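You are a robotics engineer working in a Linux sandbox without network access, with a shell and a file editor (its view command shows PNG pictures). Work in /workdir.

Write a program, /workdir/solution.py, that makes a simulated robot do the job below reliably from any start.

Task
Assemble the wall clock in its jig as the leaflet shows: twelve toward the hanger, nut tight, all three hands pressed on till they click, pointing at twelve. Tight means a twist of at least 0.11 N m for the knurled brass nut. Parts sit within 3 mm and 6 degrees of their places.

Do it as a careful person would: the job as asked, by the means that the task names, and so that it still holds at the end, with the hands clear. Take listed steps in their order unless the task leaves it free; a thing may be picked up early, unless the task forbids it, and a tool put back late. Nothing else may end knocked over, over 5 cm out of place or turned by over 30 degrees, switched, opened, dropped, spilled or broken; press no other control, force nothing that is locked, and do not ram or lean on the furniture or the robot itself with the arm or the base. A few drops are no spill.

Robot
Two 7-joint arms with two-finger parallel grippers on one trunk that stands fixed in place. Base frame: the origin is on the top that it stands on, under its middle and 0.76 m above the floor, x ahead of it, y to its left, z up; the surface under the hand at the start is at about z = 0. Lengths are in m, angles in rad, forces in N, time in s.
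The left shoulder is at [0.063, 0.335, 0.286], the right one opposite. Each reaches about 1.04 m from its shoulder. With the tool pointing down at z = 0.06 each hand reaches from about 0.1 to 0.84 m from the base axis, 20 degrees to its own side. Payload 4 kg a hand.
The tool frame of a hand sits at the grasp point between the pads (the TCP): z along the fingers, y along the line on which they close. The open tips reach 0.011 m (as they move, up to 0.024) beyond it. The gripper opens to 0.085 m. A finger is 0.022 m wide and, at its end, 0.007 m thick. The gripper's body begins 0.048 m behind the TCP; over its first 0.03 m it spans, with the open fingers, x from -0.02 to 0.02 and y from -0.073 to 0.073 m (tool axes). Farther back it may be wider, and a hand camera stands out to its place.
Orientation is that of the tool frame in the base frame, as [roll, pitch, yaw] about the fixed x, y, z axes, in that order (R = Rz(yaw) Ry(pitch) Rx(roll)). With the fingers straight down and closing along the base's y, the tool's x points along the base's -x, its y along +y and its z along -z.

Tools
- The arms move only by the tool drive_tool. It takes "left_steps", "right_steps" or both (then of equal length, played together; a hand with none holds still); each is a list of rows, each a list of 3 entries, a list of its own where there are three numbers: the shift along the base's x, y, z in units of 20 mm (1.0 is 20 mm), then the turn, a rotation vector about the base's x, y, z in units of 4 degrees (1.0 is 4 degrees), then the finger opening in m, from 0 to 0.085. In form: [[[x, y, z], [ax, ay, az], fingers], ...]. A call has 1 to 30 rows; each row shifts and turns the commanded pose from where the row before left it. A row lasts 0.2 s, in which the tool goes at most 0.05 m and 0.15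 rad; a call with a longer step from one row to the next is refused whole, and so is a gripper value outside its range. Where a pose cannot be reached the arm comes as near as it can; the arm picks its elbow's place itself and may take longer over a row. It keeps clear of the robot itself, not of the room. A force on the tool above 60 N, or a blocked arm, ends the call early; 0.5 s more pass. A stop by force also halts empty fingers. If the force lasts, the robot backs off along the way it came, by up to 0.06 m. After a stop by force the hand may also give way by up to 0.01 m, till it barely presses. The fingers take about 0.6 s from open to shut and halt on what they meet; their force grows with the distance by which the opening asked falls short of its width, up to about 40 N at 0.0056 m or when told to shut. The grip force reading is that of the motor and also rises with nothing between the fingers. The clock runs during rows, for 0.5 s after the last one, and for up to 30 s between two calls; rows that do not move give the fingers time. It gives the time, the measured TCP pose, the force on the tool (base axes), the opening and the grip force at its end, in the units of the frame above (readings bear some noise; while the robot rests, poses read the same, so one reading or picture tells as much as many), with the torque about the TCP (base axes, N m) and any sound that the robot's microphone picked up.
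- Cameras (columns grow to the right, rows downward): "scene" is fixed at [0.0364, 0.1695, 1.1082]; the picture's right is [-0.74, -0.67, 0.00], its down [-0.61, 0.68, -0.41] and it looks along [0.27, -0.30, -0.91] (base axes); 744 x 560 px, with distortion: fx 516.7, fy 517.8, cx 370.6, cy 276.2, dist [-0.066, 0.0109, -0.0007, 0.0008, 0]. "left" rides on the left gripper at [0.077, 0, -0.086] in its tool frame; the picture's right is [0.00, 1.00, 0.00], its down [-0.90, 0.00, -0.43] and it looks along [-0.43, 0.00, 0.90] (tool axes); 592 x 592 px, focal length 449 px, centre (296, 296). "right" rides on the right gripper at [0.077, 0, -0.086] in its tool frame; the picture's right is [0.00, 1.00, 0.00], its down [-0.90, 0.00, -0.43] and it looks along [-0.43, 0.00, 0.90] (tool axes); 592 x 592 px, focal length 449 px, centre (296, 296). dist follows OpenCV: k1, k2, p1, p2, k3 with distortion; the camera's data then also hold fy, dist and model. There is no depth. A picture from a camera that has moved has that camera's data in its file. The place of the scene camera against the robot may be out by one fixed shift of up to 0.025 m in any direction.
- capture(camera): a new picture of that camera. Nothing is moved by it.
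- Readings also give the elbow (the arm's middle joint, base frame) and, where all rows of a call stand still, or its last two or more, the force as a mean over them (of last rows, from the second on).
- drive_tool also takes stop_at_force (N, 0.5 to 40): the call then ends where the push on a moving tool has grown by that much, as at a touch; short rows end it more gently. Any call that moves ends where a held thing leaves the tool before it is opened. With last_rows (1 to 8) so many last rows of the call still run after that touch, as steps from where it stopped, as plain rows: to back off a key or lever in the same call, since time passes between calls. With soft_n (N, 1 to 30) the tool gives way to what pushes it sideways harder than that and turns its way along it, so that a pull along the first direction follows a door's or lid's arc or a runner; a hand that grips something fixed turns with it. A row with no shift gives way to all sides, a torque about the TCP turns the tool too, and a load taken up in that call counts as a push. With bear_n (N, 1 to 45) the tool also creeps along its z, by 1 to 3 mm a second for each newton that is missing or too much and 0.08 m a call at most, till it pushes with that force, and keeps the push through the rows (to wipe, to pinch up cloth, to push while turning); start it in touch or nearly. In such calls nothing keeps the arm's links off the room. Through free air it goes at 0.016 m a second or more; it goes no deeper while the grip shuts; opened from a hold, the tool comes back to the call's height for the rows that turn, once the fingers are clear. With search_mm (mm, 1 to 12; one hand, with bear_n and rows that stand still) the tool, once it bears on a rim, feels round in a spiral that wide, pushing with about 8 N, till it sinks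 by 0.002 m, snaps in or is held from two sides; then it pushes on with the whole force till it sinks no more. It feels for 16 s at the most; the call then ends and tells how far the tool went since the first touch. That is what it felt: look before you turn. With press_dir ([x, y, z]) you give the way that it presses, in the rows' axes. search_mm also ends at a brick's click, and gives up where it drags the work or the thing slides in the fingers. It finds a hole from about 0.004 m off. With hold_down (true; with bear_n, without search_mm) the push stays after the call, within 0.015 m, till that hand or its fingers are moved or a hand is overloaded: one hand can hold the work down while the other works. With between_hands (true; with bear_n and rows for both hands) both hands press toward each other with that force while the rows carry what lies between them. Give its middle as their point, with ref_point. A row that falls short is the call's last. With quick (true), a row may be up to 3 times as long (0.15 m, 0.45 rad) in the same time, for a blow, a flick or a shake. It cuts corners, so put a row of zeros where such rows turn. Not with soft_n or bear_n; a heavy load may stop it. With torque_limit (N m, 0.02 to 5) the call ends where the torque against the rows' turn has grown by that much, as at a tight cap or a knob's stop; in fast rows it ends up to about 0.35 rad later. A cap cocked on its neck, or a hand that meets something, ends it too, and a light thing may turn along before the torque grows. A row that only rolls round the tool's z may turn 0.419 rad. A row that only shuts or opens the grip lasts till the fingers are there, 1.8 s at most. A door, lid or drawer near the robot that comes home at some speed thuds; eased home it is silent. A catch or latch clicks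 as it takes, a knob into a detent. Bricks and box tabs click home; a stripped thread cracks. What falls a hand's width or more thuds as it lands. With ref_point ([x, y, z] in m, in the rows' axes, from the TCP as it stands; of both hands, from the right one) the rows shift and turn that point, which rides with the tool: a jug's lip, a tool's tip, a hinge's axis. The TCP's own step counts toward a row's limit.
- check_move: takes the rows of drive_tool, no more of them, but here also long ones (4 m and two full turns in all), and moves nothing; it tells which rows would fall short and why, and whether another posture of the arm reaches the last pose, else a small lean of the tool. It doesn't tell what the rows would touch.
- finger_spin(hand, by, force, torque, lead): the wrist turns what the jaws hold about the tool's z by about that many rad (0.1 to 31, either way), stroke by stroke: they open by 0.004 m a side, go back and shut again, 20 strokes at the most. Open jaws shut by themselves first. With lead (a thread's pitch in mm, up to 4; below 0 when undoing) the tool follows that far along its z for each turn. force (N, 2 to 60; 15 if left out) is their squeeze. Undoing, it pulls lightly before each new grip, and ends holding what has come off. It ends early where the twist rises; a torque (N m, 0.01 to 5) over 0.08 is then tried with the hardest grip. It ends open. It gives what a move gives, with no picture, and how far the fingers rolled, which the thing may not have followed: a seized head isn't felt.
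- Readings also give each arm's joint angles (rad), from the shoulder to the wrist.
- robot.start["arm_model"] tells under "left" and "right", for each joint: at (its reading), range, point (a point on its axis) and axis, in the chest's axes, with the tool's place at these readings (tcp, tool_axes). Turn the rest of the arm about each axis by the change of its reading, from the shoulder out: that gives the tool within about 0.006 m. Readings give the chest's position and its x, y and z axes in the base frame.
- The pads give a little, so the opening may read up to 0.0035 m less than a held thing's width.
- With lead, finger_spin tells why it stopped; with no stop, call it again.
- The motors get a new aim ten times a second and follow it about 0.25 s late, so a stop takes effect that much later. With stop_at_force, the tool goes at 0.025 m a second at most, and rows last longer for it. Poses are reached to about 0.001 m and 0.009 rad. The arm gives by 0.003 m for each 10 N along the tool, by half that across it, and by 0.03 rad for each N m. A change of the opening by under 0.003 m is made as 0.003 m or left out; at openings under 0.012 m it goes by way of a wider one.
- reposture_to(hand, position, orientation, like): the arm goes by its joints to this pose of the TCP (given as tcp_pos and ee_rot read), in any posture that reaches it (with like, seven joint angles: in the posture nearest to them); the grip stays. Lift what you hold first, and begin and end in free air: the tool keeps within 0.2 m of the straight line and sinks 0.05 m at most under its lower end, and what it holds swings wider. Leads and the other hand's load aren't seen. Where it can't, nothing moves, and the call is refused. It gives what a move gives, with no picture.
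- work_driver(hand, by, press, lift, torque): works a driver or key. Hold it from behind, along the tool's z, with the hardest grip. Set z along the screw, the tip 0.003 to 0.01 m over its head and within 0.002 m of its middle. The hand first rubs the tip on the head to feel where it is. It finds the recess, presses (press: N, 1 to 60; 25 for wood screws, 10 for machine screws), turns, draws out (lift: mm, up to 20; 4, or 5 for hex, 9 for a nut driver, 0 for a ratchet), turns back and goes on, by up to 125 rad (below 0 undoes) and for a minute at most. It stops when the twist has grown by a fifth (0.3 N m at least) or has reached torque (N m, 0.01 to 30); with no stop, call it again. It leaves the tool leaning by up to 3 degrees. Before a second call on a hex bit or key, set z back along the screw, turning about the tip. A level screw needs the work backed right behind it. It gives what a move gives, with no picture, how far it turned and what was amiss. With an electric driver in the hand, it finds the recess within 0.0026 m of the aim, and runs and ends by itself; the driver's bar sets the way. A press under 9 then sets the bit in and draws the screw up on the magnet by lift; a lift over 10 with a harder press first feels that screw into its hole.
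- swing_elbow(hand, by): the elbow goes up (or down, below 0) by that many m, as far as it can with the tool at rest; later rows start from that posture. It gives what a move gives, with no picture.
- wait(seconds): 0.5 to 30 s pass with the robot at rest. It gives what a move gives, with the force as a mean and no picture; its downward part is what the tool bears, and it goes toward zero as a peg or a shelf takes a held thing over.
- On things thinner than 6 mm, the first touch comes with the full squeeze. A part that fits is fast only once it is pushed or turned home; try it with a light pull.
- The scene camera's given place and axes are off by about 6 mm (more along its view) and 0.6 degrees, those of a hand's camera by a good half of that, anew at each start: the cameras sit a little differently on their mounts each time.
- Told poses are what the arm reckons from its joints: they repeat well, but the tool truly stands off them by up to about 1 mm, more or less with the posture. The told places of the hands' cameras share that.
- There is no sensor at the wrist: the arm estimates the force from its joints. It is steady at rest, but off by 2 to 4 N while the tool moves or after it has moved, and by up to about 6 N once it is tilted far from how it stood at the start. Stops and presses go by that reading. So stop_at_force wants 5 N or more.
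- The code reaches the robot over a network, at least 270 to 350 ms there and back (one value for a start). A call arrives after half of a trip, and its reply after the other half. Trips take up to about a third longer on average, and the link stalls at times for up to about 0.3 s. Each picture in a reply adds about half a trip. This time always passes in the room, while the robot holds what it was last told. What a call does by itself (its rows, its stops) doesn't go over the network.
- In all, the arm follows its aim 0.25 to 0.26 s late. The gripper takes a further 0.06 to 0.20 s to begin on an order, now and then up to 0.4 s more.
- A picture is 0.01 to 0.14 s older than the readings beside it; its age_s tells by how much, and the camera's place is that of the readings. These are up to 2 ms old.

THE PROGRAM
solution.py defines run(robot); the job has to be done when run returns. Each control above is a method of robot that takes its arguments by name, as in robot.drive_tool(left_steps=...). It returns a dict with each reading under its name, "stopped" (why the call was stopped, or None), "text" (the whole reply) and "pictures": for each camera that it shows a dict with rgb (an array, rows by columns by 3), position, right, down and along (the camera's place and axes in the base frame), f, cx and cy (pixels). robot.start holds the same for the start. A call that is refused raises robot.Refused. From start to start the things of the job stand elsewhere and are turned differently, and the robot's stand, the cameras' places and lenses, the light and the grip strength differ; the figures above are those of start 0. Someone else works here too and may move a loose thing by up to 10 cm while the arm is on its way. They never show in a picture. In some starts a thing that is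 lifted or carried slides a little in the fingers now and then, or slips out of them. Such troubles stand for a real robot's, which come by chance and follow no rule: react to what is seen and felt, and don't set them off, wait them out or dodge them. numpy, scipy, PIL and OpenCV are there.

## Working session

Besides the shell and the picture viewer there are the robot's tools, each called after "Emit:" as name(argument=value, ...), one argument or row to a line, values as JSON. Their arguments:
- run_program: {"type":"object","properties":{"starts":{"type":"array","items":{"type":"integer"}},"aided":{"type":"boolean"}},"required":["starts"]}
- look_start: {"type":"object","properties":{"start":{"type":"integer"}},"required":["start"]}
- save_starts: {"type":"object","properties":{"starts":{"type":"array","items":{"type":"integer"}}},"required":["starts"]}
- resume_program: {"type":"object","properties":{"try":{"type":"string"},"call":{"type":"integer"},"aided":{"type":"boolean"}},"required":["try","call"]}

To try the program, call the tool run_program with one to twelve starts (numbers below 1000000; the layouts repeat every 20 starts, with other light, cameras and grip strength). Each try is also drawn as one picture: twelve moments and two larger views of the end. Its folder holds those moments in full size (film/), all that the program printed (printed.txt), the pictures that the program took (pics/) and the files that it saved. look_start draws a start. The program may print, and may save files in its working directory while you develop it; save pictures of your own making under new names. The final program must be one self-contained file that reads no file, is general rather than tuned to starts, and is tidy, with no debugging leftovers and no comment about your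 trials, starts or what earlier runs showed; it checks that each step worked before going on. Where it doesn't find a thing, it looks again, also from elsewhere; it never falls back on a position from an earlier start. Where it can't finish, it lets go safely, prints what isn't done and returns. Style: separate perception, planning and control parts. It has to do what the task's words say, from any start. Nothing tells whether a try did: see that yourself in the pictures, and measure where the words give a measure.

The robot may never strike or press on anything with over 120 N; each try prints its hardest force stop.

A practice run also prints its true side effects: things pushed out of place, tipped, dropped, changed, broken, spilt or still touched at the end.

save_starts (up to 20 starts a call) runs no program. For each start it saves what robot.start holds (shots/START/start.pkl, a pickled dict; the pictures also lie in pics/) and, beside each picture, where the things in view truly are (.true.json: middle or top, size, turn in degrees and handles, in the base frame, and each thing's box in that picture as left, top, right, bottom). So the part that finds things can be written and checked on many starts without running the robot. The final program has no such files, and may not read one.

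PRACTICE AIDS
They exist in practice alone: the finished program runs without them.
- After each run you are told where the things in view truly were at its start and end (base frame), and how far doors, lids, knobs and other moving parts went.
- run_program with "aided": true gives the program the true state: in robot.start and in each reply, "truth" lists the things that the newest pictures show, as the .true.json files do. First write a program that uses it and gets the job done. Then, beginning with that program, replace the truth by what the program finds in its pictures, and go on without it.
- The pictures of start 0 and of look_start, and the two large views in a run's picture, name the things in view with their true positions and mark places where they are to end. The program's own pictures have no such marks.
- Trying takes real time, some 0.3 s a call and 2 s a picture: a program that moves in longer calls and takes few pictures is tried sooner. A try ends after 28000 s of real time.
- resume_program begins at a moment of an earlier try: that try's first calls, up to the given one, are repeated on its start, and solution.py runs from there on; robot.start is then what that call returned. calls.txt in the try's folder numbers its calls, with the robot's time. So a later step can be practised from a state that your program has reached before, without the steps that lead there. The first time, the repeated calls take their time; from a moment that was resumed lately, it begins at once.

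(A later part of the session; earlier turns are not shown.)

```bash
cd /workdir && cat src/c_perception.py
```

```text
# ======================================================================================
# Perception: finding shapes in the hand camera's pictures
# ======================================================================================

OPPONENT_COLOURS = np.array([[0.33, 0.8, 0.3], [0.33, -0.8, 0.3], [0.33, 0, -0.6]], np.float32)
# Colours as (log red/green, log green/blue) against the dial's face: middle and spread.
COLOURS = {"grey": ((-0.05, -0.1), (0.12, 0.16)), "ivory": ((0, 0), (0.12, 0.25)),
           "yellow": ((0.25, 0.95), (0.16, 0.35)), "red": ((1.0, 0), (0.35, 0.25))}


def edge_field(rgb, blur):
    """Per pixel a complex number: twice the direction across the edge, of size 1 on its crest."""
    channels = cv2.GaussianBlur(rgb @ OPPONENT_COLOURS, (0, 0), blur)
    slope = cv2.Sobel(channels, -1, 1, 0) + 1j * cv2.Sobel(channels, -1, 0, 1)
    power = (np.abs(slope) ** 2).sum(2).astype(np.float32)
    grain = 6 * np.median(power[power > 0]) + 30
    return ((slope ** 2).sum(2) / (cv2.dilate(power, np.ones((5, 5))) + grain)).astype(np.complex64)


def hue(rgb):
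    return -np.diff(np.log(rgb + 6.0), axis=-1)


def sample(image, pixels):
    """The image's values at an array of (column, row) places."""
    if np.iscomplexobj(image):
        pair = sample(image[..., None].view(np.float32), pixels)
        return pair[..., 0] + 1j * pair[..., 1]
    grid = pixels.astype(np.float32).reshape(len(pixels), -1, 2)
    values = cv2.remap(image, grid, None, cv2.INTER_LINEAR, borderMode=cv2.BORDER_REPLICATE)
    return values.reshape(pixels.shape[:-1] + image.shape[2:])


class Camera:
    """What is learnt about the hand camera: its seat on the tool and its colour cast."""

    def __init__(self):
        self.mount = CAMERA_MOUNT
        self.cast = np.array([0.02, 0.06])

    def likeness(self, rgb, colour):
        middle, spread = COLOURS[colour]
        return np.exp(-0.5 * (((hue(rgb) - self.cast - middle) / spread) ** 2).sum(-1))


class View:
    """A picture, with the tool's pose and the fingers' opening when it was taken."""

    def __init__(self, picture, tool, opening, camera):
        self.rgb = picture["rgb"].astype(np.float32)
        self.focal = picture["f"]
        self.centre = np.array([picture["cx"], picture["cy"]]) - 0.5
        self.tool, self.opening, self.camera = tool, opening, camera
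        self.edges = edge_field(self.rgb, 0.9)

    @property
    def pose(self):
        return self.tool @ self.camera.mount

    def project(self, points):
        local = apply(inverse(self.pose), points)
        return self.centre + self.focal * local[..., :2] / np.maximum(local[..., 2:], 1.0)

    def rays(self, pixels):
        return at_height((pixels - self.centre) / self.focal, 1) @ self.pose[:3, :3].T

    def shows(self, points):
        """Which points lie in the picture and are not behind a finger."""
        pixels = self.project(points)
        shown = ((pixels > 3) & (pixels < np.array(self.rgb.shape[1::-1]) - 4)).all(-1)
        eye = self.camera.mount[:3, 3]
        sight = apply(inverse(self.tool), points) - eye
        for x, lowest, thick in [(19, 38, 1), (11, -1, 0), (7, 1, 1), (0, -1, 1), (-11, -1, 0)]:
            share = (x - eye[0]) / np.minimum(sight[..., 0], -1e-6)
            out = np.abs(eye[1] + share * sight[..., 1]) - self.opening / 2
            rise = finger_reach(self.opening) - eye[2] - share * sight[..., 2]
            back = np.where(rise > 38, 60, 15 if thick else 8)
            shown &= ~((share < 1) & (rise > lowest) & ((out > -1) & (out < back) | (rise > 66)))
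        return shown

    def flatten(self, plane, half, cell):
        """The picture laid onto a square of a plane, and which of it is shown."""
        steps = np.arange(-half, half + cell / 2, cell)
        points = apply(plane, np.stack([*np.meshgrid(steps, steps), np.zeros((len(steps),) * 2)], -1))
        shrink = cell * self.focal / np.linalg.norm(plane[:3, 3] - self.pose[:3, 3])
        smooth = cv2.GaussianBlur(self.rgb, (0, 0), 0.4 * shrink) if shrink > 1.3 else self.rgb
        return sample(smooth, self.project(points)), self.shows(points)

    def trace(self, shape, pose):
        """A shape's visible edges: their points, pixels, normals in the picture and weights."""
        points, runs, clearness = shape.contour(apply(inverse(pose), self.pose[:3, 3]))
        ends = self.project(apply(pose, points + runs))
        points = apply(pose, points)
        pixels = self.project(points)
        weights = clearness * np.linalg.norm(ends - pixels, axis=1)
        shown = self.shows(points)
        normals = unit(ends - pixels)[:, ::-1] * (1, -1)
        seen_share = weights[shown].sum() / weights.sum()
        return points[shown], pixels[shown], normals[shown], weights[shown], seen_share

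    def edge_strength(self, pixels, normals, offsets):
        """How well the picture's edges agree with the given ones, at offsets along their normals."""
        field = sample(self.edges, pixels[:, None] + offsets[:, None] * normals[:, None])
        agreement = field * (normals[:, :1] - 1j * normals[:, 1:]) ** 2
        return np.maximum(agreement.real - 0.7 * np.abs(agreement.imag), 0)


@dataclass
class Sighting:
    pose: np.ndarray
    score: float


def edge_equations(shape, pose, view, window):
    """Normal equations for the step that brings a shape's edges onto the nearest ones seen."""
    points, pixels, normals, weights, _ = view.trace(shape, pose)
    if len(points) < 8:
        return np.zeros((6, 6)), np.zeros(6)
    offsets = np.arange(-np.ceil(2 * window) - 1, np.ceil(2 * window) + 2)
    strength = view.edge_strength(pixels, normals, offsets)
    before, at, after = strength[:, :-2], strength[:, 1:-1], strength[:, 2:]
    crests = offsets[1:-1] + 0.5 * (after - before) / np.maximum(2 * at - before - after, 1e-3)
    pull = ((at >= before) & (at > after)) * at * np.exp(-0.5 * (crests / window) ** 2)
    best = np.arange(len(points)), pull.argmax(1)
    local = apply(inverse(view.pose), points)
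    slopes = np.c_[normals, -(normals * local[:, :2]).sum(1) / local[:, 2]] * view.focal / local[:, 2:]
    slopes = slopes @ view.pose[:3, :3].T
    jacobian = np.c_[slopes, np.cross(points - pose[:3, 3], slopes)]
    weighted = jacobian.T * (pull[best] * weights / (6 * window ** 2))
    return weighted @ jacobian, weighted @ crests[best]


def match(shape, pose, views, slop=0.6):
    """From 0 to 1, how well the pictures bear out that a shape is at a pose."""
    found = expected = 0.0
    colours, shares = [], []
    for view in views:
        points, pixels, normals, weights, share = view.trace(shape, pose)
        if share < 0.2:
            continue
        shares.append(share)
        found += weights @ view.edge_strength(pixels, normals, np.linspace(-slop, slop, 5)).max(1)
        expected += weights.sum()
        core = apply(pose, shape.core)
        core = core[view.shows(core)]
        if len(core):
            colours.append(view.camera.likeness(sample(view.rgb, view.project(core)), shape.colour).mean())
    if not shares:
        return 0.0
    colour = min(1.0, 0.3 + 1.6 * np.mean(colours)) if colours else 1.0
    return found / expected * colour * min(1.0, max(shares) / 0.5)


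def fit(shape, guess, views, play, reach=3.0):
    """Fit a shape to the pictures, from a guess that is within about reach.

    play: the guess's standard errors in (x, y, z, tilt, heading), as mm and degrees.
    """
    stiffness = np.diag(1 / np.r_[play[:3], np.array(play)[[3, 3, 4]] * DEGREE] ** 2)
    pose = guess
    scales = [v.focal / np.linalg.norm(guess[:3, 3] - v.pose[:3, 3]) for v in views]
    for share in [1, 1, 0.7, 0.5, 0.35, 0.25, 0.15, 0.1, 0, 0]:
        matrix, vector = stiffness, stiffness @ step_between(pose, guess)
        for view, scale in zip(views, scales):
            more = edge_equations(shape, pose, view, max(1.0, 0.7 * reach * share * scale))
            matrix, vector = matrix + more[0], vector + more[1]
        pose = nudged(pose, np.linalg.solve(matrix, vector))
    return Sighting(pose, match(shape, pose, views))


def scan(shape, view, centre, radius, attitudes, cell=0.8, count=4):
    """Slide a shape in each attitude over a picture, round a point; gives the likeliest poses."""
    extent = np.linalg.norm(shape.edges[:, :3], axis=1).max() + 6
    margin = int(np.ceil(extent / cell))
    half = (int(radius / cell) + margin) * cell
    rgb, shown = view.flatten(shift(*centre), half, cell)
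    edges = cv2.GaussianBlur(edge_field(rgb, 0.8)[..., None].view(np.float32), (0, 0), 1.0)
    field = np.dstack([edges, view.camera.likeness(rgb, shape.colour)]).astype(np.float32) * shown[..., None]
    eye = view.pose[:3, 3] - centre

    def cells(points):
        return (eye[:2] + (points - eye)[:, :2] * eye[2] / (eye[2] - points[:, 2:])) / cell

    hits = []
    for attitude in attitudes:
        points, runs, clearness = shape.contour(apply(inverse(attitude), eye))
        places = cells(apply(attitude, points))
        runs = (cells(apply(attitude, points + runs)) - places) @ (1j, 1)
        strokes = clearness * runs ** 2 / (np.abs(runs) + 1e-9)
        strokes = np.conj(strokes) / np.abs(strokes).sum()
        core = cells(apply(attitude, shape.core))
        spots = np.rint(np.r_[places, core]).astype(int)
        corner = spots.min(0)
        template = np.zeros((*(spots.max(0) - corner + 1)[::-1], 3), np.float32)
        values = np.r_[np.c_[strokes.real, strokes.imag, np.zeros(len(strokes))],
                       np.tile([0, 0, 0.3 / len(core)], (len(core), 1))]
        np.add.at(template, tuple((spots - corner).T[::-1]), values)
        first = np.maximum(corner + margin, 0)
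        last = first + 2 * int(radius / cell) + template.shape[1::-1]
        scores = cv2.matchTemplate(field[first[1]:last[1], first[0]:last[0]], template, cv2.TM_CCORR)
        for _ in range(2):
            _, score, _, spot = cv2.minMaxLoc(scores)
            place = (first + spot - corner) * cell - half
            hits.append((score, shift(*(centre + np.r_[place, 0])) @ attitude))
            cv2.circle(scores, spot, int(6 / cell), -1, -1)
    hits.sort(key=lambda hit: -hit[0])
    return [pose for _, pose in hits[:count]]


def headings(count):
    return [turn(z=2 * np.pi * k / count) for k in range(count)]


def attitudes(part, thorough):
    """The ways in which a part may lie, in groups that are searched for one by one."""
    def leaning(angles, ways):
        return [way @ turn(y=angle * DEGREE) for angle in angles for way in ways]

    if part.kind == "dial":
        return [[np.eye(4)], leaning((12, 24, 36), headings(12))]
    if part.kind == "ring":
        return [[np.eye(4)], leaning((25, 50), headings(8)), leaning([90], headings(24)[:12])]
    rolls = (0, 90, -90, 180, 45, -45) if thorough else (0, 90, -90)
    pitches = (3, -28, 28) if thorough else (3,)
    return [[lean @ turn(x=roll * DEGREE) for lean in leaning(pitches, headings(48))] for roll in rolls]


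def best_of(sightings):
    return max(sightings, key=lambda sighting: sighting.score, default=Sighting(np.eye(4), 0.0))


def turned_to_match(shape, pose, views):
    """The pose turned about its own axis to where the shape matches best."""
    return max((pose @ way for way in headings(180)), key=lambda p: match(shape, p, views, 1.5))


def recognise(part, views, centre, radius, thorough):
    """Search round a point for a part lying in any way; more views than one give its depth."""
    cell = 1.5 if part.kind == "dial" else 0.8
    sightings = []
    for view, group in itertools.product(views, attitudes(part, thorough)):
        for pose in scan(part.shape, view, centre, radius, group, cell, 2):
            if len(views) > 1:
                ray = pose[:3, 3] - view.pose[:3, 3]
                deeper = [shift(*(ray * z / ray[2])) @ pose for z in np.arange(-15, 15.1, 1.25) * cell / 0.8]
                pose = max(deeper, key=lambda p: match(part.shape, p, views, 3.0))
            sightings.append(fit(part.shape, pose, views, (5, 5, 5, 15, 10), 3 * cell))
    best = best_of(sightings)
    if part.kind == "ring" and best.pose[2, 2] < 0:
        best.pose = best.pose @ shift(z=part.height) @ turn(x=np.pi)
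    return best_of([best, fit(part.shape, best.pose, views, (5, 5, 5, 15, 10), 1.5)])


def follow_marks(views, face, levels):
    """Where the same marks of the dial's face lie in each picture, and which of them were found."""
    half, cell = 80, 0.4
    flats = []
    for view in views:
        rgb, shown = view.flatten(face, half, cell)
        grey = rgb.mean(2)
        even = cv2.GaussianBlur(grey, (0, 0), 1.0) / (cv2.GaussianBlur(grey, (0, 0), 14) + 10)
        flats.append((np.clip(150 * even, 0, 255).astype(np.uint8), cv2.erode(np.uint8(shown), np.ones((21, 21)))))
    radius = np.hypot(*(np.indices(flats[0][0].shape) * cell - half))
    mask = np.uint8((radius > 12) & (radius < 60)) * flats[0][1]
    marks = cv2.goodFeaturesToTrack(flats[0][0], 80, 0.05, 12, mask=mask, blockSize=9)
    if marks is None:
        return None, np.zeros((len(views), 0), bool)
    pixels, found = [], []
    for view, (flat, shown) in zip(views, flats):
        places, status, error = cv2.calcOpticalFlowPyrLK(flats[0][0], flat, marks, None, maxLevel=levels)
        pixels.append(view.project(apply(face, at_height(places[:, 0] * cell - half, 0))))
        found.append((status[:, 0] > 0) & (error[:, 0] < 12) & (sample(shown, places[:, 0]) > 0))
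    return pixels, np.array(found)


def calibrate(camera, views, face):
    """Correct the camera's seat till all views agree on a level face, whose height is found too.

    Returns that face and the disagreement that is left, in mm.
    """
    def seat(x):
        return nudged(CAMERA_MOUNT, np.r_[x[:2], 0, x[3:] / 200])

    def disagreement(x):
        camera.mount = seat(x)
        rays = np.array([view.rays(p) for view, p in zip(views, pixels)])
        eyes = np.array([view.pose[:3, 3] for view in views])[:, None]
        places = (eyes + rays * (x[2] - eyes[..., 2:]) / rays[..., 2:])[..., :2]
        middle = (places * found[..., None]).sum(0) / np.maximum(found.sum(0), 1)[:, None]
        return (places - middle)[found].ravel()

    x = np.array([0, 0, face[2, 3], 0, 0, 0], float)
    for levels in (4, 2, 1):
        camera.mount = seat(x)
        pixels, found = follow_marks(views, face, levels)
        if found.sum(1).min() < 8:
            return face, np.inf
        x = least_squares(disagreement, x, loss="soft_l1", f_scale=0.2).x
        face = shift(*face[:2, 3], x[2])
    return face, np.median(np.abs(disagreement(x)))


def printed_dial(view, pose):
    """The dial's shape together with the edges of its print, as a view shows them."""
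    half, cell = 68, 0.4
    rgb, shown = view.flatten(pose @ shift(z=5), half, cell)
    field = edge_field(rgb, 1.2)
    crests = cv2.Canny(np.uint8(cv2.GaussianBlur(rgb, (0, 0), 1.2)), 40, 90, L2gradient=True) > 0
    rows, columns = np.nonzero(crests & shown & (np.abs(field) > 0.7))
    places, across = np.c_[columns, rows] * cell - half, np.angle(field[rows, columns]) / 2
    keep = (np.hypot(*places.T) > 14) & (np.hypot(*places.T) < 66)
    shape = dial_shape()
    for place, angle in list(zip(places[keep], across[keep]))[::max(1, keep.sum() // 700)]:
        run = 0.7 * np.array([-np.sin(angle), np.cos(angle)])
        shape.edge(np.array([place - run, place + run]), 5)
    return shape


def colour_cast(view, dial):
    """The hue that the dial's ivory face takes in this camera."""
    return np.median(hue(sample(view.rgb, view.project(apply(dial, DIAL.shape.core)))), axis=0)
```

```bash
cd /workdir && cat src/d_planning.py src/e_control.py
```

```text
# ======================================================================================
# Planning: where to look from, how to grip, which way to go
# ======================================================================================

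HEADING_RANGE = (-25 * DEGREE, 215 * DEGREE)    # what the wrist reaches with the elbow at ease


def tool_pose(place, bearing, lean=(0.0, 0.0)):
    """The tool pointing down, turned by a bearing, then leant about the base's x and y."""
    return shift(*place) @ turn(*lean) @ turn(z=bearing) @ DOWN


def lean_of(axis):
    """The turn about x and y that brings the vertical onto an axis."""
    return unit(np.cross(UP, axis))[:2] * np.arccos(np.clip(axis[2], -1, 1))


def bearing_and_lean(tool):
    lean = lean_of(-tool[:3, 2])
    middle = np.mean(HEADING_RANGE)
    return middle + wrapped(heading(turn(*-lean) @ tool @ DOWN) - middle), lean


def within_reach(tool):
    return HEADING_RANGE[0] <= bearing_and_lean(tool)[0] <= HEADING_RANGE[1]


class Scene:
    """Where things are believed to be. A part that is held or lost has no pose."""

    def __init__(self, movement):
        self.board = movement
        self.movement = movement
        self.poses = {}

    def seat(self, part):
        return self.movement @ shift(z=part.seat)

    def on_shaft(self, pose):
        x, y, z = apply(inverse(self.movement), pose[:3, 3])
        return np.hypot(x, y) < 2.5 and z < SHAFT_TOP and tilt(pose) < 25 * DEGREE

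    def relief(self, without=None):
        return Relief(self, without)


class Relief:
    """A map of how high things stand on and round the board."""
    HALF = np.array([260, 460])

    def __init__(self, scene, without):
        self.to_board = inverse(scene.board)
        self.widened = {}
        self.heights = np.full(2 * self.HALF + 1, -BOARD_TOP, np.float32)
        x, y = np.indices(self.heights.shape) - self.HALF[:, None, None]
        blocks = [((0, 0), BOARD_HALF, 0), ((0, 0), (37, 37), 14), ((0, 0), (28, 28), 17), ((40, 0), (15, 9), 17)]
        posts = [((0, 0), 4, 36), ((0, 0), 2.6, 42), ((0, 0), 1.8, SHAFT_TOP)]
        for part in PARTS:
            posts += [(part.peg[:2], part.foot, part.peg[2]), (part.peg[:2], 2.5 if part.kind == "hand" else 4, 19)]
            if part.kind == "hand":
                blocks.append(((part.peg[0] + 25, part.peg[1]), (3, 8), 18.5))
        areas = [((abs(x - a) <= dx) & (abs(y - b) <= dy), top) for (a, b), (dx, dy), top in blocks]
        areas += [(np.hypot(x - a, y - b) <= radius, top) for (a, b), radius, top in posts]
        for area, top in areas:
            self.heights[area] = np.maximum(self.heights[area], top)
        for part, pose in scene.poses.items():
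            if part is not without:
                cells, tops = self.cells(apply(pose, part.shape.skin))
                np.maximum.at(self.heights, cells, tops)

    def cells(self, points):
        local = apply(self.to_board, points)
        return tuple(np.clip(np.rint(local[:, :2]).astype(int) + self.HALF, 0, 2 * self.HALF).T), local[:, 2]

    def overlap(self, points, margin):
        """How far the points have to rise to clear all that lies within a margin beside them."""
        if margin not in self.widened:
            disc = cv2.getStructuringElement(cv2.MORPH_ELLIPSE, (2 * margin + 1,) * 2)
            self.widened[margin] = cv2.dilate(self.heights, disc)
        cells, heights = self.cells(points)
        return float((self.widened[margin][cells] - heights).max())

    def floor(self, place):
        return place[2] + self.overlap(np.array([place]), 0)


def viewpoint(camera, target, height, bearing, slant):
    """The upright tool pose whose camera sees a target from a height, so far off the vertical."""
    tool = tool_pose((0, 0, 0), bearing)
    eye = target + apply(turn(z=bearing), (-height * np.tan(slant), 0, height))
    return shift(*(eye - apply(tool, camera.mount[:3, 3]))) @ tool


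def plan_route(start, goal, points, relief, margin, via=()):
    """Tool poses, a short step apart, that take the given points over everything on the way."""
    states = [np.r_[tool[:3, 3], np.hstack(bearing_and_lean(tool))] for tool in (start, goal)]
    corners = np.array([states[0][:2], *via, states[1][:2]])
    along = np.r_[0, np.cumsum(np.linalg.norm(np.diff(corners, axis=0), axis=1) + 1e-6)]
    spacing = 1.7 * margin
    change = states[1] - states[0]
    count = int(np.ceil(max(along[-1] / spacing, np.linalg.norm(change[3:]) / 0.12, 1)))
    shares = np.linspace(0, 1, count + 1)
    path = []
    for share in shares:
        state = states[0] + share * change
        place = [np.interp(share * along[-1], along, corners[:, k]) for k in (0, 1)]
        path.append(tool_pose((*place, state[2]), state[3], state[4:]))
    lowest = np.array([p[2, 3] + relief.overlap(apply(p, points), margin) + 0.7 * margin for p in path])
    apart = np.abs(np.subtract.outer(range(count + 1), range(count + 1)))
    lowest = (lowest - spacing * np.maximum(apart - 1, 0)).max(1)
    return [shift(z=max(0.0, low - p[2, 3])) @ p for p, low in zip(path, lowest)] + [goal]


def lane(scene, part, place):
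    """Corners that lead a part from the pegs to the jig along the free strip between the pegs."""
    y = apply(inverse(scene.board), place)[1]
    if part is DIAL or y > -125:
        return []
    x = -22 if part.kind == "hand" else 20
    return list(apply(scene.board, [(x, y + 8, 0), (x, -112, 0)])[:, :2])


def mounting_pose(part, held, seat):
    """The tool pose that puts a held part on its seat, or None if that grip doesn't allow it."""
    tool = seat @ inverse(held)
    if part.kind == "ring":
        tool = seat @ turn(z=heading(seat) - bearing_and_lean(tool)[0]) @ inverse(held)
    askew = np.linalg.norm(bearing_and_lean(tool)[1]) > (25 if part is DIAL else 12) * DEGREE
    off_pads = part is not DIAL and abs(held[0, 3]) > 9.5
    return None if askew or off_pads or not within_reach(tool) else tool


@dataclass
class Grasp:
    tool: np.ndarray
    width: float            # of what lies between the pads
    spare: float            # how far the tool may stay higher and still grip
    cost: float
    site: np.ndarray        # the point of the part that comes between the pads
    by_faces: bool = False
    opening: float = FULL_OPENING


def rim_grasps(part, pose):
    """Grips across the dial's rim."""
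    for angle, flip in itertools.product(np.arange(0, 360, 15) * DEGREE, (0, np.pi)):
        rim = pose @ turn(z=angle) @ shift(0, -72.5, part.bite)
        tool = rim @ turn(z=flip) @ DOWN @ shift(z=-finger_reach(part.width))
        cost = 2 * abs(wrapped(angle + flip)) + flip + 0.1 * (rim[2, 3] < pose[2, 3])
        yield Grasp(tool, part.width, 3.0, cost, apply(turn(z=angle), (0, -72.5, 9)))


def pinch_grasps(part, pose):
    """Grips on a ring or a hand: across its wall or its blade or, where it stands on edge, by its faces."""
    axis, blade = pose[:3, 2] * np.sign(pose[2, 2]), pose[:3, 0]
    leans = [np.zeros(2)]
    if 8 * DEGREE < np.arccos(min(axis[2], 1)) < 50 * DEGREE:
        leans.append(unit(lean_of(axis)) * min(np.linalg.norm(lean_of(axis)), 30 * DEGREE))
    first = heading(pose) if part.kind == "hand" else 0.0
    sites = [(0, part.width)] + [(17, 5), (27, 5)] * (part.kind == "hand")
    for lean, k, (x, width) in itertools.product(leans, range(36), sites):
        frame = tool_pose((0, 0, 0), first + k * 10 * DEGREE, lean)
        across = abs(frame[:3, 1] @ axis)
        by_faces = across > np.cos(35 * DEGREE)
        crossed = part.kind == "hand" and abs(frame[:3, 1] @ blade) > np.sin(12 * DEGREE)
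        if crossed or not (by_faces or across < np.sin(18 * DEGREE)):
            continue
        site = np.array([x, 0, 5 if x else part.height / 2])
        if by_faces:
            width, depth, spare = (2 if x else part.height), 1.0, 0.25 * width
        elif x:
            depth, spare = 3.0, 2.0
        else:
            depth, spare = part.height / 2 - part.bite, min(part.height - part.bite - 1.0, 3.0)
        for offset in (0, 3.5, -3.5, 7, -7):
            tool = shift(*apply(pose, site)) @ frame @ shift(offset, 0, depth - finger_reach(width))
            cost = (0.5 * abs(bearing_and_lean(tool)[0]) + 0.25 * abs(offset) + 10 * across * (not by_faces)
                    + 4 * np.linalg.norm(lean) + 0.2 * x)
            yield Grasp(tool, width, spare, cost, site, by_faces)


def gripped(grasp, pose):
    """The part's pose in the tool's frame once the pads have squared and centred it."""
    held = inverse(grasp.tool) @ pose
    site, axis = apply(held, grasp.site), held[:3, 2]
    squared = np.sign(axis[1]) * np.eye(3)[1] if grasp.by_faces else unit(axis * (1, 0, 1))
    held = turn(*unit(np.cross(axis, squared)) * np.arccos(min(axis @ squared, 1))) @ held
    return shift(*(site * (1, 0, 1) - apply(held, grasp.site))) @ held


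def plan_grasp(scene, part, pose, failed=()):
    """The best grip that clears everything round a part and differs from those that failed."""
    relief = scene.relief(without=part)
    options = [g for g in (rim_grasps if part is DIAL else pinch_grasps)(part, pose) if within_reach(g.tool)]
    for grasp in options:
        grasp.cost += 8 * (mounting_pose(part, gripped(grasp, pose), scene.seat(part)) is None)
        grasp.cost += sum(3 for other in failed if np.linalg.norm(step_between(other, grasp.tool) * [1, 1, 1, 15, 15, 15]) < 3)
    best = None
    for grasp in sorted(options, key=lambda g: g.cost):
        if best and best.cost <= grasp.cost:
            break
        for gap, margin, cost in [(7, 3, 0), (4, 2, 1), (2.5, 1, 3), (2, 0, 7)]:
            opening = max(grasp.width + 2 * gap, 13.0)
            sweep = (opening - grasp.width) / 2 - margin
            points = apply(grasp.tool @ shift(z=finger_reach(grasp.width) - finger_reach(opening)),
                           gripper_points(opening, sweep))
            rise = max(0.0, relief.overlap(points, margin) + 0.2)
            cost += grasp.cost + 0.5 * rise
            if rise <= grasp.spare and (best is None or cost < best.cost):
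                best = Grasp(shift(z=rise) @ grasp.tool, grasp.width, grasp.spare - rise, cost,
                             grasp.site, grasp.by_faces, opening)
    return best


def plan_set_down(scene, part, held, tool, opening):
    """The tool pose that lays a held part on a free spot, as nearly upright and straight as it can."""
    def awkwardness(frame):
        lying = frame @ held
        askew = 0 if part.kind == "ring" else abs(wrapped(heading(lying) - heading(scene.board)))
        bearing, lean = bearing_and_lean(frame)
        flat = np.arccos(min(abs(lying[2, 2]), 1)) if part.kind == "ring" else tilt(lying)
        return 4 * flat + askew + 0.2 * abs(bearing) + np.linalg.norm(lean)

    leans = [np.array(lean) * DEGREE for lean in itertools.product(range(-42, 43, 6), repeat=2) if np.hypot(*lean) < 43]
    bearings = np.arange(*HEADING_RANGE, 5 * DEGREE)
    frame = min((tool_pose((0, 0, 0), b, lean) for b in bearings for lean in leans), key=awkwardness)
    load = apply(frame @ held, part.shape.skin[::5])
    points = np.r_[apply(frame, gripper_points(opening)), load]
    relief = scene.relief()

    def resting(spot):
        place = apply(scene.board, (*spot, 0)) - load.mean(0) * (1, 1, 0)
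        return shift(*place) @ shift(z=relief.overlap(points + place, 2)) @ frame

    def unfitness(spot):
        pose = resting(spot)
        crowding = sum(max(0.0, relief.overlap(points + pose[:3, 3], margin)) > 1 for margin in (8, 14, 20))
        return (10 * abs(pose[2, 3] + load[:, 2].min() - BOARD_TOP) + 100 * crowding
                + 0.2 * np.linalg.norm(pose[:2, 3] - tool[:2, 3]))

    return resting(min(itertools.product(range(-50, 51, 5), range(-260, 261, 5)), key=unfitness))


# ======================================================================================
# Control: the arms
# ======================================================================================

class Setback(Exception):
    """A step went wrong, and the part has to be looked for again."""


def read_pose(reply, side):
    pose = shift(*1000 * np.array(reply[side + "_tcp_pos"]))
    pose[:3, :3] = Rotation.from_euler("xyz", reply[side + "_ee_rot"]).as_matrix()
    return pose


def reposture(robot, side, pose, joints):
    return robot.reposture_to(hand=side, position=(pose[:3, 3] / 1000).tolist(), like=list(joints),
                              orientation=Rotation.from_matrix(pose[:3, :3]).as_euler("xyz").tolist())


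def stow_right_arm(robot):
    """Raise the idle arm out of the way, near its own shoulder's line."""
    model = robot.start["arm_model"]["right"]
    joints = np.array(robot.start["right_joint angles"])
    joints[1:6] = 0.1 * np.sign(joints[1]), joints[0] - 0.12, 1.0, 0.0, 1.55
    pose = shift(*1000 * np.array(model["tcp"]))
    pose[:3, :3] = np.array(model["tool_axes"]).T
    for axis, point, change in reversed(list(zip(model["axis"], model["point"], joints - model["at"]))):
        pivot = shift(*1000 * np.array(point))
        pose = pivot @ turn(*change * np.array(axis)) @ inverse(pivot) @ pose
    chest = shift(*1000 * np.array(robot.start["chest position"]))
    chest[:3, :3] = np.array(robot.start["chest axes"]).T
    reposture(robot, "right", chest @ pose, joints.tolist())


class Arm:
    """The working arm. Poses are reckoned from the hand camera's told place, which is the steadier reading."""
    HOME = tool_pose((250, 80, 320), 0)
    HOME_JOINTS = (0.8, 0.2, 0, 1.6, 0, 1.3, 2.3)

    def __init__(self, robot):
        self.robot = robot
        self.reply = robot.start
        self.opening = FULL_OPENING
        self.datum = 0.0        # added to heights so that they agree with the board's top as felt
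        self.offsets = []       # from the tool's own reading to the one by the camera
        self.aim = self.pose    # the pose last commanded
        self.settled = False    # at rest in free air after a move long enough to be followed

    @property
    def pose(self):
        offset = np.mean(self.offsets, axis=0) if self.offsets else np.zeros(3)
        return shift(*offset) @ shift(z=self.datum) @ read_pose(self.reply, "left")

    @property
    def width(self):
        return 1000 * self.reply["left_width"]

    def set_datum(self, change):
        self.datum += change
        self.aim = shift(z=change) @ self.aim

    def photograph(self, camera):
        picture = self.robot.capture(camera="left")["pictures"]["left"]
        told = shift(*1000 * np.array(picture["position"]))
        told[:3, :3] = Rotation.from_matrix(np.c_[picture["right"], picture["down"], picture["along"]]).as_matrix()
        tool = told @ inverse(CAMERA_MOUNT)
        if self.settled or not self.offsets:
            self.offsets.append(tool[:3, 3] - read_pose(self.reply, "left")[:3, 3])
            gain = 0.3 if len(self.offsets) > 1 else 1.0
            self.aim = nudged(self.aim, gain * step_between(self.aim, shift(z=self.datum) @ tool))
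            self.settled = False
        return View(picture, shift(z=self.datum) @ tool, self.width, camera)

    def go_home(self):
        self.reply = reposture(self.robot, "left", self.HOME, self.HOME_JOINTS)
        self.aim = self.pose

    def drive(self, steps, **options):
        """Play steps as rows; returns why the robot stopped early, or None."""
        for first in range(0, len(steps), 30):
            batch = steps[first:first + 30]
            rows = [[(s[:3] / 20).tolist(), (s[3:] / (4 * DEGREE)).tolist(), self.opening / 1000] for s in batch]
            self.reply = self.robot.drive_tool(left_steps=rows, **options)
            for step in batch:
                self.aim = nudged(self.aim, step)
            if self.reply["stopped"]:
                return self.reply["stopped"]
        return None

    def steps_through(self, path, stride):
        steps = []
        for start, end in zip([self.aim, *path], path):
            step = step_between(start, end)
            count = int(np.ceil(max(np.linalg.norm(step[:3]) / stride, np.linalg.norm(step[3:]) / 0.14) - 0.01))
            steps += [step / max(count, 1)] * count
        return steps or [np.zeros(6)]

    def follow(self, path, stride):
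        """Go through poses in free air, by so many mm a row at most."""
        steps = self.steps_through(path, stride)
        stopped = self.drive(steps)
        miss = step_between(self.aim, self.pose)
        if stopped or np.linalg.norm(miss[:3]) > 5 or np.linalg.norm(miss[3:]) > 0.05:
            self.aim = self.pose
            raise Setback(stopped or "the arm fell short")
        self.settled = np.linalg.norm(steps[-1][:3]) > 2

    def feel(self, goal, force, stride=3.0):
        """Go straight toward a pose till something is touched; returns how far short of it the tool is."""
        way = unit(goal[:3, 3] - self.aim[:3, 3])
        stopped = self.drive(self.steps_through([goal], stride), stop_at_force=force)
        short = (goal[:3, 3] - self.pose[:3, 3]) @ way
        self.settled = False
        if stopped:
            self.aim = shift(*-short * way) @ goal
        return short

    def grip(self, opening):
        self.opening = float(np.clip(opening, 0, FULL_OPENING))
        self.drive([np.zeros(6)] * 2)
        if 0 < self.opening < 12:
            self.opening = self.width

    def heard_click(self):
        return any(word in line for line in self.reply["text"].splitlines() if line.startswith("heard")
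                   for word in ("snap", "click"))

    def screw(self, angle, pitch, torque):
        """Turn what is between the jaws; returns whether the twist rose to the torque."""
        self.reply = self.robot.finger_spin(hand="left", by=angle, lead=pitch, torque=torque)
        self.aim, self.opening, self.settled = self.pose, self.width, False
        return "twist" in (self.reply["stopped"] or "")
```

```bash
cd /workdir && cat src/f_job.py
```

```text
# ======================================================================================
# The job: looking, handling, and the leaflet's steps with their checks
# ======================================================================================

SEEN = 0.33                 # the match from which a part counts as seen
NUT_TORQUE = 0.16           # N m
THREAD_PITCH = 1.0
THREAD_START = 32.0         # height of the nut's underside before it is turned
AIM_OFFSETS = [(0, 0), (0.7, 0), (-0.7, 0), (0, 0.7), (0, -0.7), (1.5, 0), (-1.5, 0),
               (0.8, 1.2), (-0.8, -1.2), (-0.8, 1.2), (0.8, -1.2), (2.4, 0), (-2.4, 0)]


class Lookout:
    """Takes the camera to where things are, and keeps the scene up to date."""

    def __init__(self, arm):
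        self.arm = arm
        self.camera = Camera()
        self.scene = None
        self.shapes = {part: part.shape for part in PARTS}

    def look(self):
        return self.arm.photograph(self.camera)

    def travel(self, goal, opening):
        """Move the empty hand, well clear of everything."""
        points = np.r_[gripper_points(self.arm.opening), gripper_points(opening)]
        route = plan_route(self.arm.aim, goal, points, self.scene.relief(), 16)
        self.arm.follow(route[:1], 30) if route[0][2, 3] > self.arm.aim[2, 3] + 3 else None
        self.arm.opening = opening
        self.arm.follow(route, 36)

    def look_at(self, target, height, bearing=0.0, slant=14.0):
        goal = viewpoint(self.camera, np.array(target), height, bearing * DEGREE, slant * DEGREE)
        rise = self.scene.relief().overlap(apply(goal, gripper_points(FULL_OPENING)), 16) + 12
        self.travel(shift(z=max(rise, 0)) @ goal, FULL_OPENING)
        return self.look()

    def survey(self):
        """Find the jig and the parts, and calibrate the camera and the tool's height on the way."""
        self.scene = scene = Scene(self.find_jig())
        scene.poses = {part: scene.board @ shift(*part.peg) for part in PARTS}
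        self.touch_board()
        views = self.calibrate()
        self.measure_movement()
        dial = scan(DIAL.shape, views[0], scene.poses[DIAL][:3, 3], 20, [np.eye(4)], 0.8, 1)[0]
        dial = fit(DIAL.shape, dial, views, (2, 2, 2, 1, 1), 1.5).pose
        mark = twelve_mark_shape()
        twelve = fit(mark, turned_to_match(mark, dial, views[:2]), views, (0.01, 0.01, 0.01, 0.01, 5))
        if twelve.score < SEEN:
            raise Trouble("the dial's twelve was not found")
        scene.poses[DIAL] = twelve.pose
        self.shapes[DIAL] = printed_dial(views[0], twelve.pose)
        self.camera.cast = colour_cast(views[0], twelve.pose)
        tray = self.look_at(apply(scene.board, (0, -190, 10)), 260)
        outline = Shape(spacing=6).edge(rectangle(*BOARD_HALF), 0, 1, 1)
        scene.board = level(fit(outline, scene.movement, [views[0], tray], (0.3, 0.3, 0.1, 0.01, 2), 6).pose)
        scene.poses.update({part: scene.board @ shift(*part.peg) for part in PARTS if part is not DIAL})

    def find_jig(self):
        shape = movement_shape(body=True)
        for x, y in [(0, 0), (0, -150), (0, 150), (90, 0), (-70, 0)]:
            if x or y:
                self.arm.follow([shift(x, y) @ Arm.HOME], 36)
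            view = self.look()
            centre = (view.pose[0, 3] + 100, view.pose[1, 3], BOARD_TOP)
            guesses = scan(shape, view, centre, 150, headings(48), 1.0, 6)
            movement = best_of([fit(shape, guess, [view], (5, 5, 3, 0.1, 10)) for guess in guesses])
            if movement.score > 0.45:
                return shift(z=BOARD_TOP - movement.pose[2, 3]) @ level(movement.pose)
        raise Trouble("the movement was not found")

    def touch_board(self):
        """Feel the board's top beside the jig with the shut fingers, as the datum for all heights."""
        touch = tool_pose(apply(self.scene.board, (10, -80, finger_reach(0))), 0)
        self.travel(shift(z=30) @ touch, 0)
        for start, stride in [(10, 3), (4, 1)]:
            self.arm.follow([shift(z=start) @ touch], 10)
            short = self.arm.feel(shift(z=-12) @ touch, 5, stride)
            if short < 1:
                raise Trouble("the board is not where it was seen")
            self.arm.set_datum(12 - short)
        self.arm.follow([shift(z=30) @ touch], 10)

    def calibrate(self):
        """Look at the dial from several sides till the views agree; returns them."""
        for _ in range(3):
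            dial = self.search(DIAL, self.scene.poses[DIAL][:3, 3], sure=False).pose
            face = shift(*dial[:3, 3]) @ shift(z=5)
            self.scene.poses[DIAL] = level(dial)
            views = [self.look_at(face[:3, 3], *stance) for stance in
                     [(230, 10, 11), (165, 15, 4), (165, 0, 24), (165, 60, 22), (165, 110, 8), (230, 130, 20)]]
            face, disagreement = calibrate(self.camera, views, face)
            if disagreement < 0.2:
                self.scene.poses[DIAL] = face @ shift(z=-5)
                return views
            self.camera.mount = CAMERA_MOUNT
        raise Trouble("the camera could not be calibrated")

    def measure_movement(self):
        """Place the shaft and the hanger exactly; their known height settles the camera's."""
        scene, shape = self.scene, movement_shape(body=False)
        target = apply(scene.movement, (8, 0, 25))
        views = [self.look_at(target, 140, *stance) for stance in [(90, 27), (45, 0), (0, 27)]]
        guesses = [shift(*guess[:2, 3], BOARD_TOP + z) @ turn(z=heading(scene.movement))
                   for guess in scan(movement_shape(body=True), views[1], scene.movement[:3, 3], 20,
                                     [turn(z=heading(scene.movement))], 0.8, 1) for z in range(-12, 13, 3)]
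        found = best_of([fit(shape, guess, views, (5, 5, 3, 0.01, 3)) for guess in guesses])
        if found.score < SEEN:
            raise Trouble("the shaft was not found")
        correction = shift(z=BOARD_TOP - found.pose[2, 3])
        self.camera.mount = inverse(correction) @ self.camera.mount
        scene.poses[DIAL] = correction @ scene.poses[DIAL]
        scene.board = scene.movement = correction @ level(found.pose)

    def measure_shaft(self, above):
        """Place the shaft anew from two sides, since the movement has some play in the jig."""
        scene, shape = self.scene, shaft_shape(above)
        views = [self.look_at(apply(scene.movement, (0, 0, 40)), 125, bearing, 30) for bearing in (90, 0)]
        found = best_of([fit(shape, scene.movement @ shift(x, y), views, (1.5, 1.5, 0.3, 0.01, 0.01), 0.8)
                         for x, y in itertools.product((-0.8, 0, 0.8), repeat=2)])
        if found.score > 0.3:
            scene.movement = shift(*(found.pose - scene.movement)[:2, 3]) @ scene.movement
        return views

    def identify(self, part, views, centre, radius, thorough):
        found = recognise(part, views, np.array(centre), radius, thorough)
        if self.shapes[part] is part.shape:
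            return found
        shape = self.shapes[part]
        return fit(shape, turned_to_match(shape, found.pose, views), views, (3, 3, 3, 3, 3))

    def confirm(self, part, pose, views):
        """The part's pose refined, if the views show it about where it is believed to be."""
        guesses = [pose @ shift(*s) for s in [(0, 0, 0), (0, 0, 2.5), (2, 0, 0), (-2, 0, 0)]]
        if part.kind == "hand":
            guesses += [pose @ turn(0, 6 * DEGREE, a * DEGREE) for a in (-5, 0, 5)]
        found = best_of([fit(self.shapes[part], guess, views, (2, 2, 0.7, 2, 6), 2.5) for guess in guesses])
        return found if match(self.shapes[part], found.pose, views[-1:]) > SEEN else None

    def inspect(self, part, place):
        """Look closely at a place from three sides; gives the part's likeliest pose there, and the views."""
        height = 260 if part is DIAL else 170
        views = [self.look_at(place, height, *stance) for stance in [(0, 0), (150, 22), (60, 22)]]
        return self.identify(part, views, place, 45 if part.kind == "hand" else 20, True), views

    def search(self, part, near, sure=True):
        """Look for a part round a place, and then further and further off."""
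        scene = self.scene
        spots = apply(scene.board, [(x, y, 10) for x in (0, -130, 110) for y in range(-300, 301, 150)])
        spots = [near, *sorted(spots, key=lambda spot: np.linalg.norm(spot - near))]
        for bearing, spot in itertools.product((0, 90), spots):
            view = self.look_at((*spot[:2], BOARD_TOP + 10), 330 if part is DIAL else 260, bearing)
            relief, candidates = scene.relief(without=part), []
            for x, y in itertools.product((-45, 45), (-90, 0, 90)):
                centre = apply(turn(z=bearing * DEGREE), (x, y, 0)) + spot
                centre[2] = BOARD_TOP + 10 if relief.floor(centre) > BOARD_TOP - 1 else 10
                candidates.append(self.identify(part, [view], centre, 50, False))
            candidates.sort(key=lambda candidate: -candidate.score)
            if not sure and candidates[0].score > 0.5:
                return candidates[0]
            for candidate in candidates[:2]:
                if sure and candidate.score > 0.28:
                    found, self.views = self.inspect(part, apply(candidate.pose, part.shape.core).mean(0))
                    if found.score > SEEN:
                        return found
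        raise Trouble(f"the {part.name} was not found")

    def find(self, part, near=None):
        """Bring a part's pose in the scene up to date; returns the views that show it."""
        pose = self.scene.poses.get(part)
        found = None
        if pose is not None:
            near = apply(pose, part.shape.core).mean(0)
            self.views = [self.look_at(near, 230 if part is DIAL else 150, np.degrees(self.arm_bearing(part)))]
            found = self.confirm(part, pose, self.views)
        if found is None:
            self.scene.poses.pop(part, None)
            found = self.search(part, self.arm.aim[:3, 3] if near is None else near)
        self.scene.poses[part] = found.pose
        return self.views

    def arm_bearing(self, part):
        return 0.0

    def check_held(self, part, held):
        """Where a held part is in the tool's frame now: it may have slid in the fingers."""
        view, shape = self.look(), self.shapes[part]
        found = fit(shape, view.tool @ held, [view], (1.0, 1.0, 0.4, 2.5, 4), 1.5)
        slid = best_of([fit(shape, view.tool @ nudged(held, np.r_[x, 0, 0, 0, pitch * DEGREE, 0]), [view],
                            (3, 1.0, 1.5, 8, 4))
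                        for x in (-7, -3.5, 0, 3.5, 7) for pitch in (-16, 0, 16)])
        if slid.score > found.score + 0.08:
            found = slid
        return inverse(view.tool) @ found.pose if found.score > 0.25 else held


class Assembler:
    """Carries out the leaflet's steps."""

    def __init__(self, robot):
        self.robot = robot
        self.arm = Arm(robot)
        self.eyes = Lookout(self.arm)
        self.load = None        # the part in the fingers, its pose in the tool's frame and its width
        self.done = []

    @property
    def scene(self):
        return self.eyes.scene

    def assemble(self):
        stow_right_arm(self.robot)
        self.arm.go_home()
        self.eyes.survey()
        for part in PARTS:
            self.fit_part(part)
            self.done.append(part)

    def fit_part(self, part):
        failed = []
        for _ in range(12):
            try:
                views = self.eyes.find(part)
                if self.in_place(part):
                    if self.fasten(part):
                        return
                    continue
                self.pick(part, views, failed)
                self.mount(part)
            except Setback as setback:
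                print(f"{part.name}: {setback}; trying again")
                self.recover(part)
        raise Trouble(f"the {part.name} could not be fitted")

    def in_place(self, part):
        pose = self.scene.poses[part]
        error = step_between(self.scene.seat(part), pose)
        straight = part.kind == "ring" or abs(error[5]) < 3 * DEGREE
        return self.scene.on_shaft(pose) and straight and error[2] < (8 if part is NUT else 3.5)

    def holding(self):
        return self.load is not None and self.arm.width > max(self.load[2] - 2.5, 1.0)

    def require_hold(self):
        if not self.holding():
            raise Setback("it left the fingers")

    def pick(self, part, views, failed):
        arm, scene = self.arm, self.scene
        grasp = plan_grasp(scene, part, scene.poses[part], failed)
        if grasp is None:
            raise Trouble(f"the {part.name} lies where the fingers can't get at it")
        self.eyes.travel(grasp.tool @ shift(z=-part.height - 12), grasp.opening)
        found = self.eyes.confirm(part, scene.poses[part], [*views, self.eyes.look()])
        if found is None or np.linalg.norm((found.pose - scene.poses[part])[:3, 3]) > 3:
            raise Setback("it is no longer where it was")
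        grasp.tool = shift(*apply(found.pose, grasp.site) - apply(scene.poses[part], grasp.site)) @ grasp.tool
        scene.poses[part] = found.pose
        failed.append(grasp.tool)
        arm.follow([grasp.tool @ shift(z=-part.height - 5)], 8)
        if arm.feel(grasp.tool, 5) > grasp.spare + 0.5:
            raise Setback("the fingers met something")
        grasp.tool = arm.pose
        arm.grip(part.width - 4 if part is GASKET and not grasp.by_faces else 0)
        if not grasp.width - 3.5 < arm.width < grasp.width + 3.5 or arm.width < 0.6:
            raise Setback("the fingers missed it")
        self.load = part, gripped(grasp, scene.poses.pop(part)), arm.width
        self.lift(3)
        self.require_hold()
        failed.pop()

    def loaded_points(self):
        part, held, width = self.load
        return np.r_[gripper_points(width), apply(held, part.shape.skin[::11 if part is DIAL else 3])]

    def lift(self, clearance):
        """Draw the held part slowly up off whatever it sits on."""
        rise = self.scene.relief().overlap(apply(self.arm.aim, self.loaded_points()), 2) + clearance
        self.arm.follow([shift(z=max(rise, clearance)) @ self.arm.aim], 5)

    def carry(self, goal, via=()):
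        self.arm.follow(plan_route(self.arm.aim, goal, self.loaded_points(), self.scene.relief(), 7, via), 12)
        self.require_hold()

    def review_hold(self):
        part, held, width = self.load
        self.load = part, self.eyes.check_held(part, held), width
        return self.load[1]

    def mount(self, part):
        """Take the held part down the shaft and let it go there; a grip unfit for that ends on the board."""
        arm, scene = self.arm, self.scene
        goal = mounting_pose(part, self.review_hold(), scene.seat(part))
        hover = shift(z=SHAFT_TOP + 6 - part.seat)
        if goal is not None:
            self.carry(hover @ goal, lane(scene, part, arm.aim[:3, 3]))
        for offset in AIM_OFFSETS:
            if goal is not None:
                goal = mounting_pose(part, self.review_hold(), scene.seat(part))
            if goal is None:
                break
            goal = shift(*offset) @ goal
            if np.linalg.norm(step_between(arm.aim, hover @ goal)) > 0.3:
                arm.follow([shift(z=-1.5) @ hover @ goal], 5)
            short = arm.feel(shift(z=0.6) @ goal, 5)
            self.require_hold()
            if short + 0.6 < part.slack:
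                return self.release()
            arm.follow([hover @ goal], 6)
            self.require_hold()
        self.set_down()

    def set_down(self):
        part, held, width = self.load
        goal = plan_set_down(self.scene, part, held, self.arm.aim, width + 8)
        self.carry(shift(z=12) @ goal)
        self.arm.feel(shift(z=0.5) @ goal, 5)
        self.release()

    def release(self):
        part, held, width = self.load
        pose = self.arm.pose @ held
        self.arm.grip(max(width + 9, 15))
        self.load = None
        self.scene.poses[part] = pose
        self.back_off()

    def back_off(self):
        self.arm.follow([self.arm.aim @ shift(z=-22)], 10)

    def recover(self, part):
        """After a setback, get the fingers empty and clear."""
        if self.holding():
            self.lift(5)
            self.set_down()
        elif self.load is not None:
            self.load = None
            self.back_off()
        else:
            self.arm.grip(min(max(self.arm.width + 6, self.arm.opening), FULL_OPENING))
            self.back_off()

    def fasten(self, part):
        """Finish a part that lies in its place on the shaft; returns whether that worked."""
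        if part is DIAL:
            self.eyes.measure_shaft(25)
        if part is NUT:
            return self.tighten_nut()
        if part.kind == "hand":
            return self.press_hand(part)
        return True

    def tighten_nut(self):
        arm, scene = self.arm, self.scene
        height = scene.poses[NUT][2, 3] - scene.seat(NUT)[2, 3]
        grip = tool_pose(apply(scene.seat(NUT), (0, 0, height + NUT.bite + finger_reach(NUT.width))), 100 * DEGREE)
        self.eyes.travel(shift(z=22) @ grip, NUT.width + 12)
        if arm.feel(grip, 5) > 2:
            raise Setback("the fingers met something")
        tight = False
        for _ in range(5):
            tight = arm.screw(4 * np.pi, THREAD_PITCH, NUT_TORQUE)
            if tight or arm.pose[2, 3] - finger_reach(NUT.width) < scene.seat(NUT)[2, 3] + 1.5:
                break
        self.back_off()
        views = self.eyes.measure_shaft(36)
        found = self.eyes.confirm(NUT, scene.seat(NUT), views)
        if found is not None:
            scene.poses[NUT] = found.pose
        return tight and found is not None and found.pose[2, 3] < scene.seat(NUT)[2, 3] + 1.5

    def press_hand(self, part):
        """Press on the hub with the fingertips, either side of the shaft, till the hand clicks."""
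        arm, scene = self.arm, self.scene
        top = part.shape.skin[:, 2].max() + (2 if part is SECOND else 0)
        home = tool_pose(apply(scene.seat(part), (0, 0, top + finger_reach(8))), heading(scene.movement))
        self.eyes.travel(shift(z=SHAFT_TOP + 12 - part.seat) @ home, 20)
        arm.grip(0 if part is SECOND else 8)
        arm.feel(home, 5)
        clicked = arm.heard_click()
        for force in (24, 34):
            if not clicked:
                arm.feel(shift(z=-force * 0.6) @ home, force, 1.0)
                clicked = arm.heard_click()
        self.back_off()
        if clicked:
            scene.poses[part] = scene.seat(part)
        return clicked

    def withdraw(self):
        """Leave the hand empty, open and well above the work."""
        if self.scene is not None:
            if self.holding():
                self.set_down()
            self.eyes.travel(tool_pose(apply(self.scene.board, (0, 0, 220)), 0), FULL_OPENING)


def run(robot):
    assembler = Assembler(robot)
    try:
        assembler.assemble()
    except (Trouble, Setback, robot.Refused) as trouble:
        print("Stopped:", trouble)
    try:
        assembler.withdraw()
    except (Setback, robot.Refused) as trouble:
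        print("Could not withdraw the hand:", trouble)
    missing = [part.name for part in PARTS if part not in assembler.done]
    print("Not fitted: " + ", ".join(missing) if missing else "The clock is assembled.")
```

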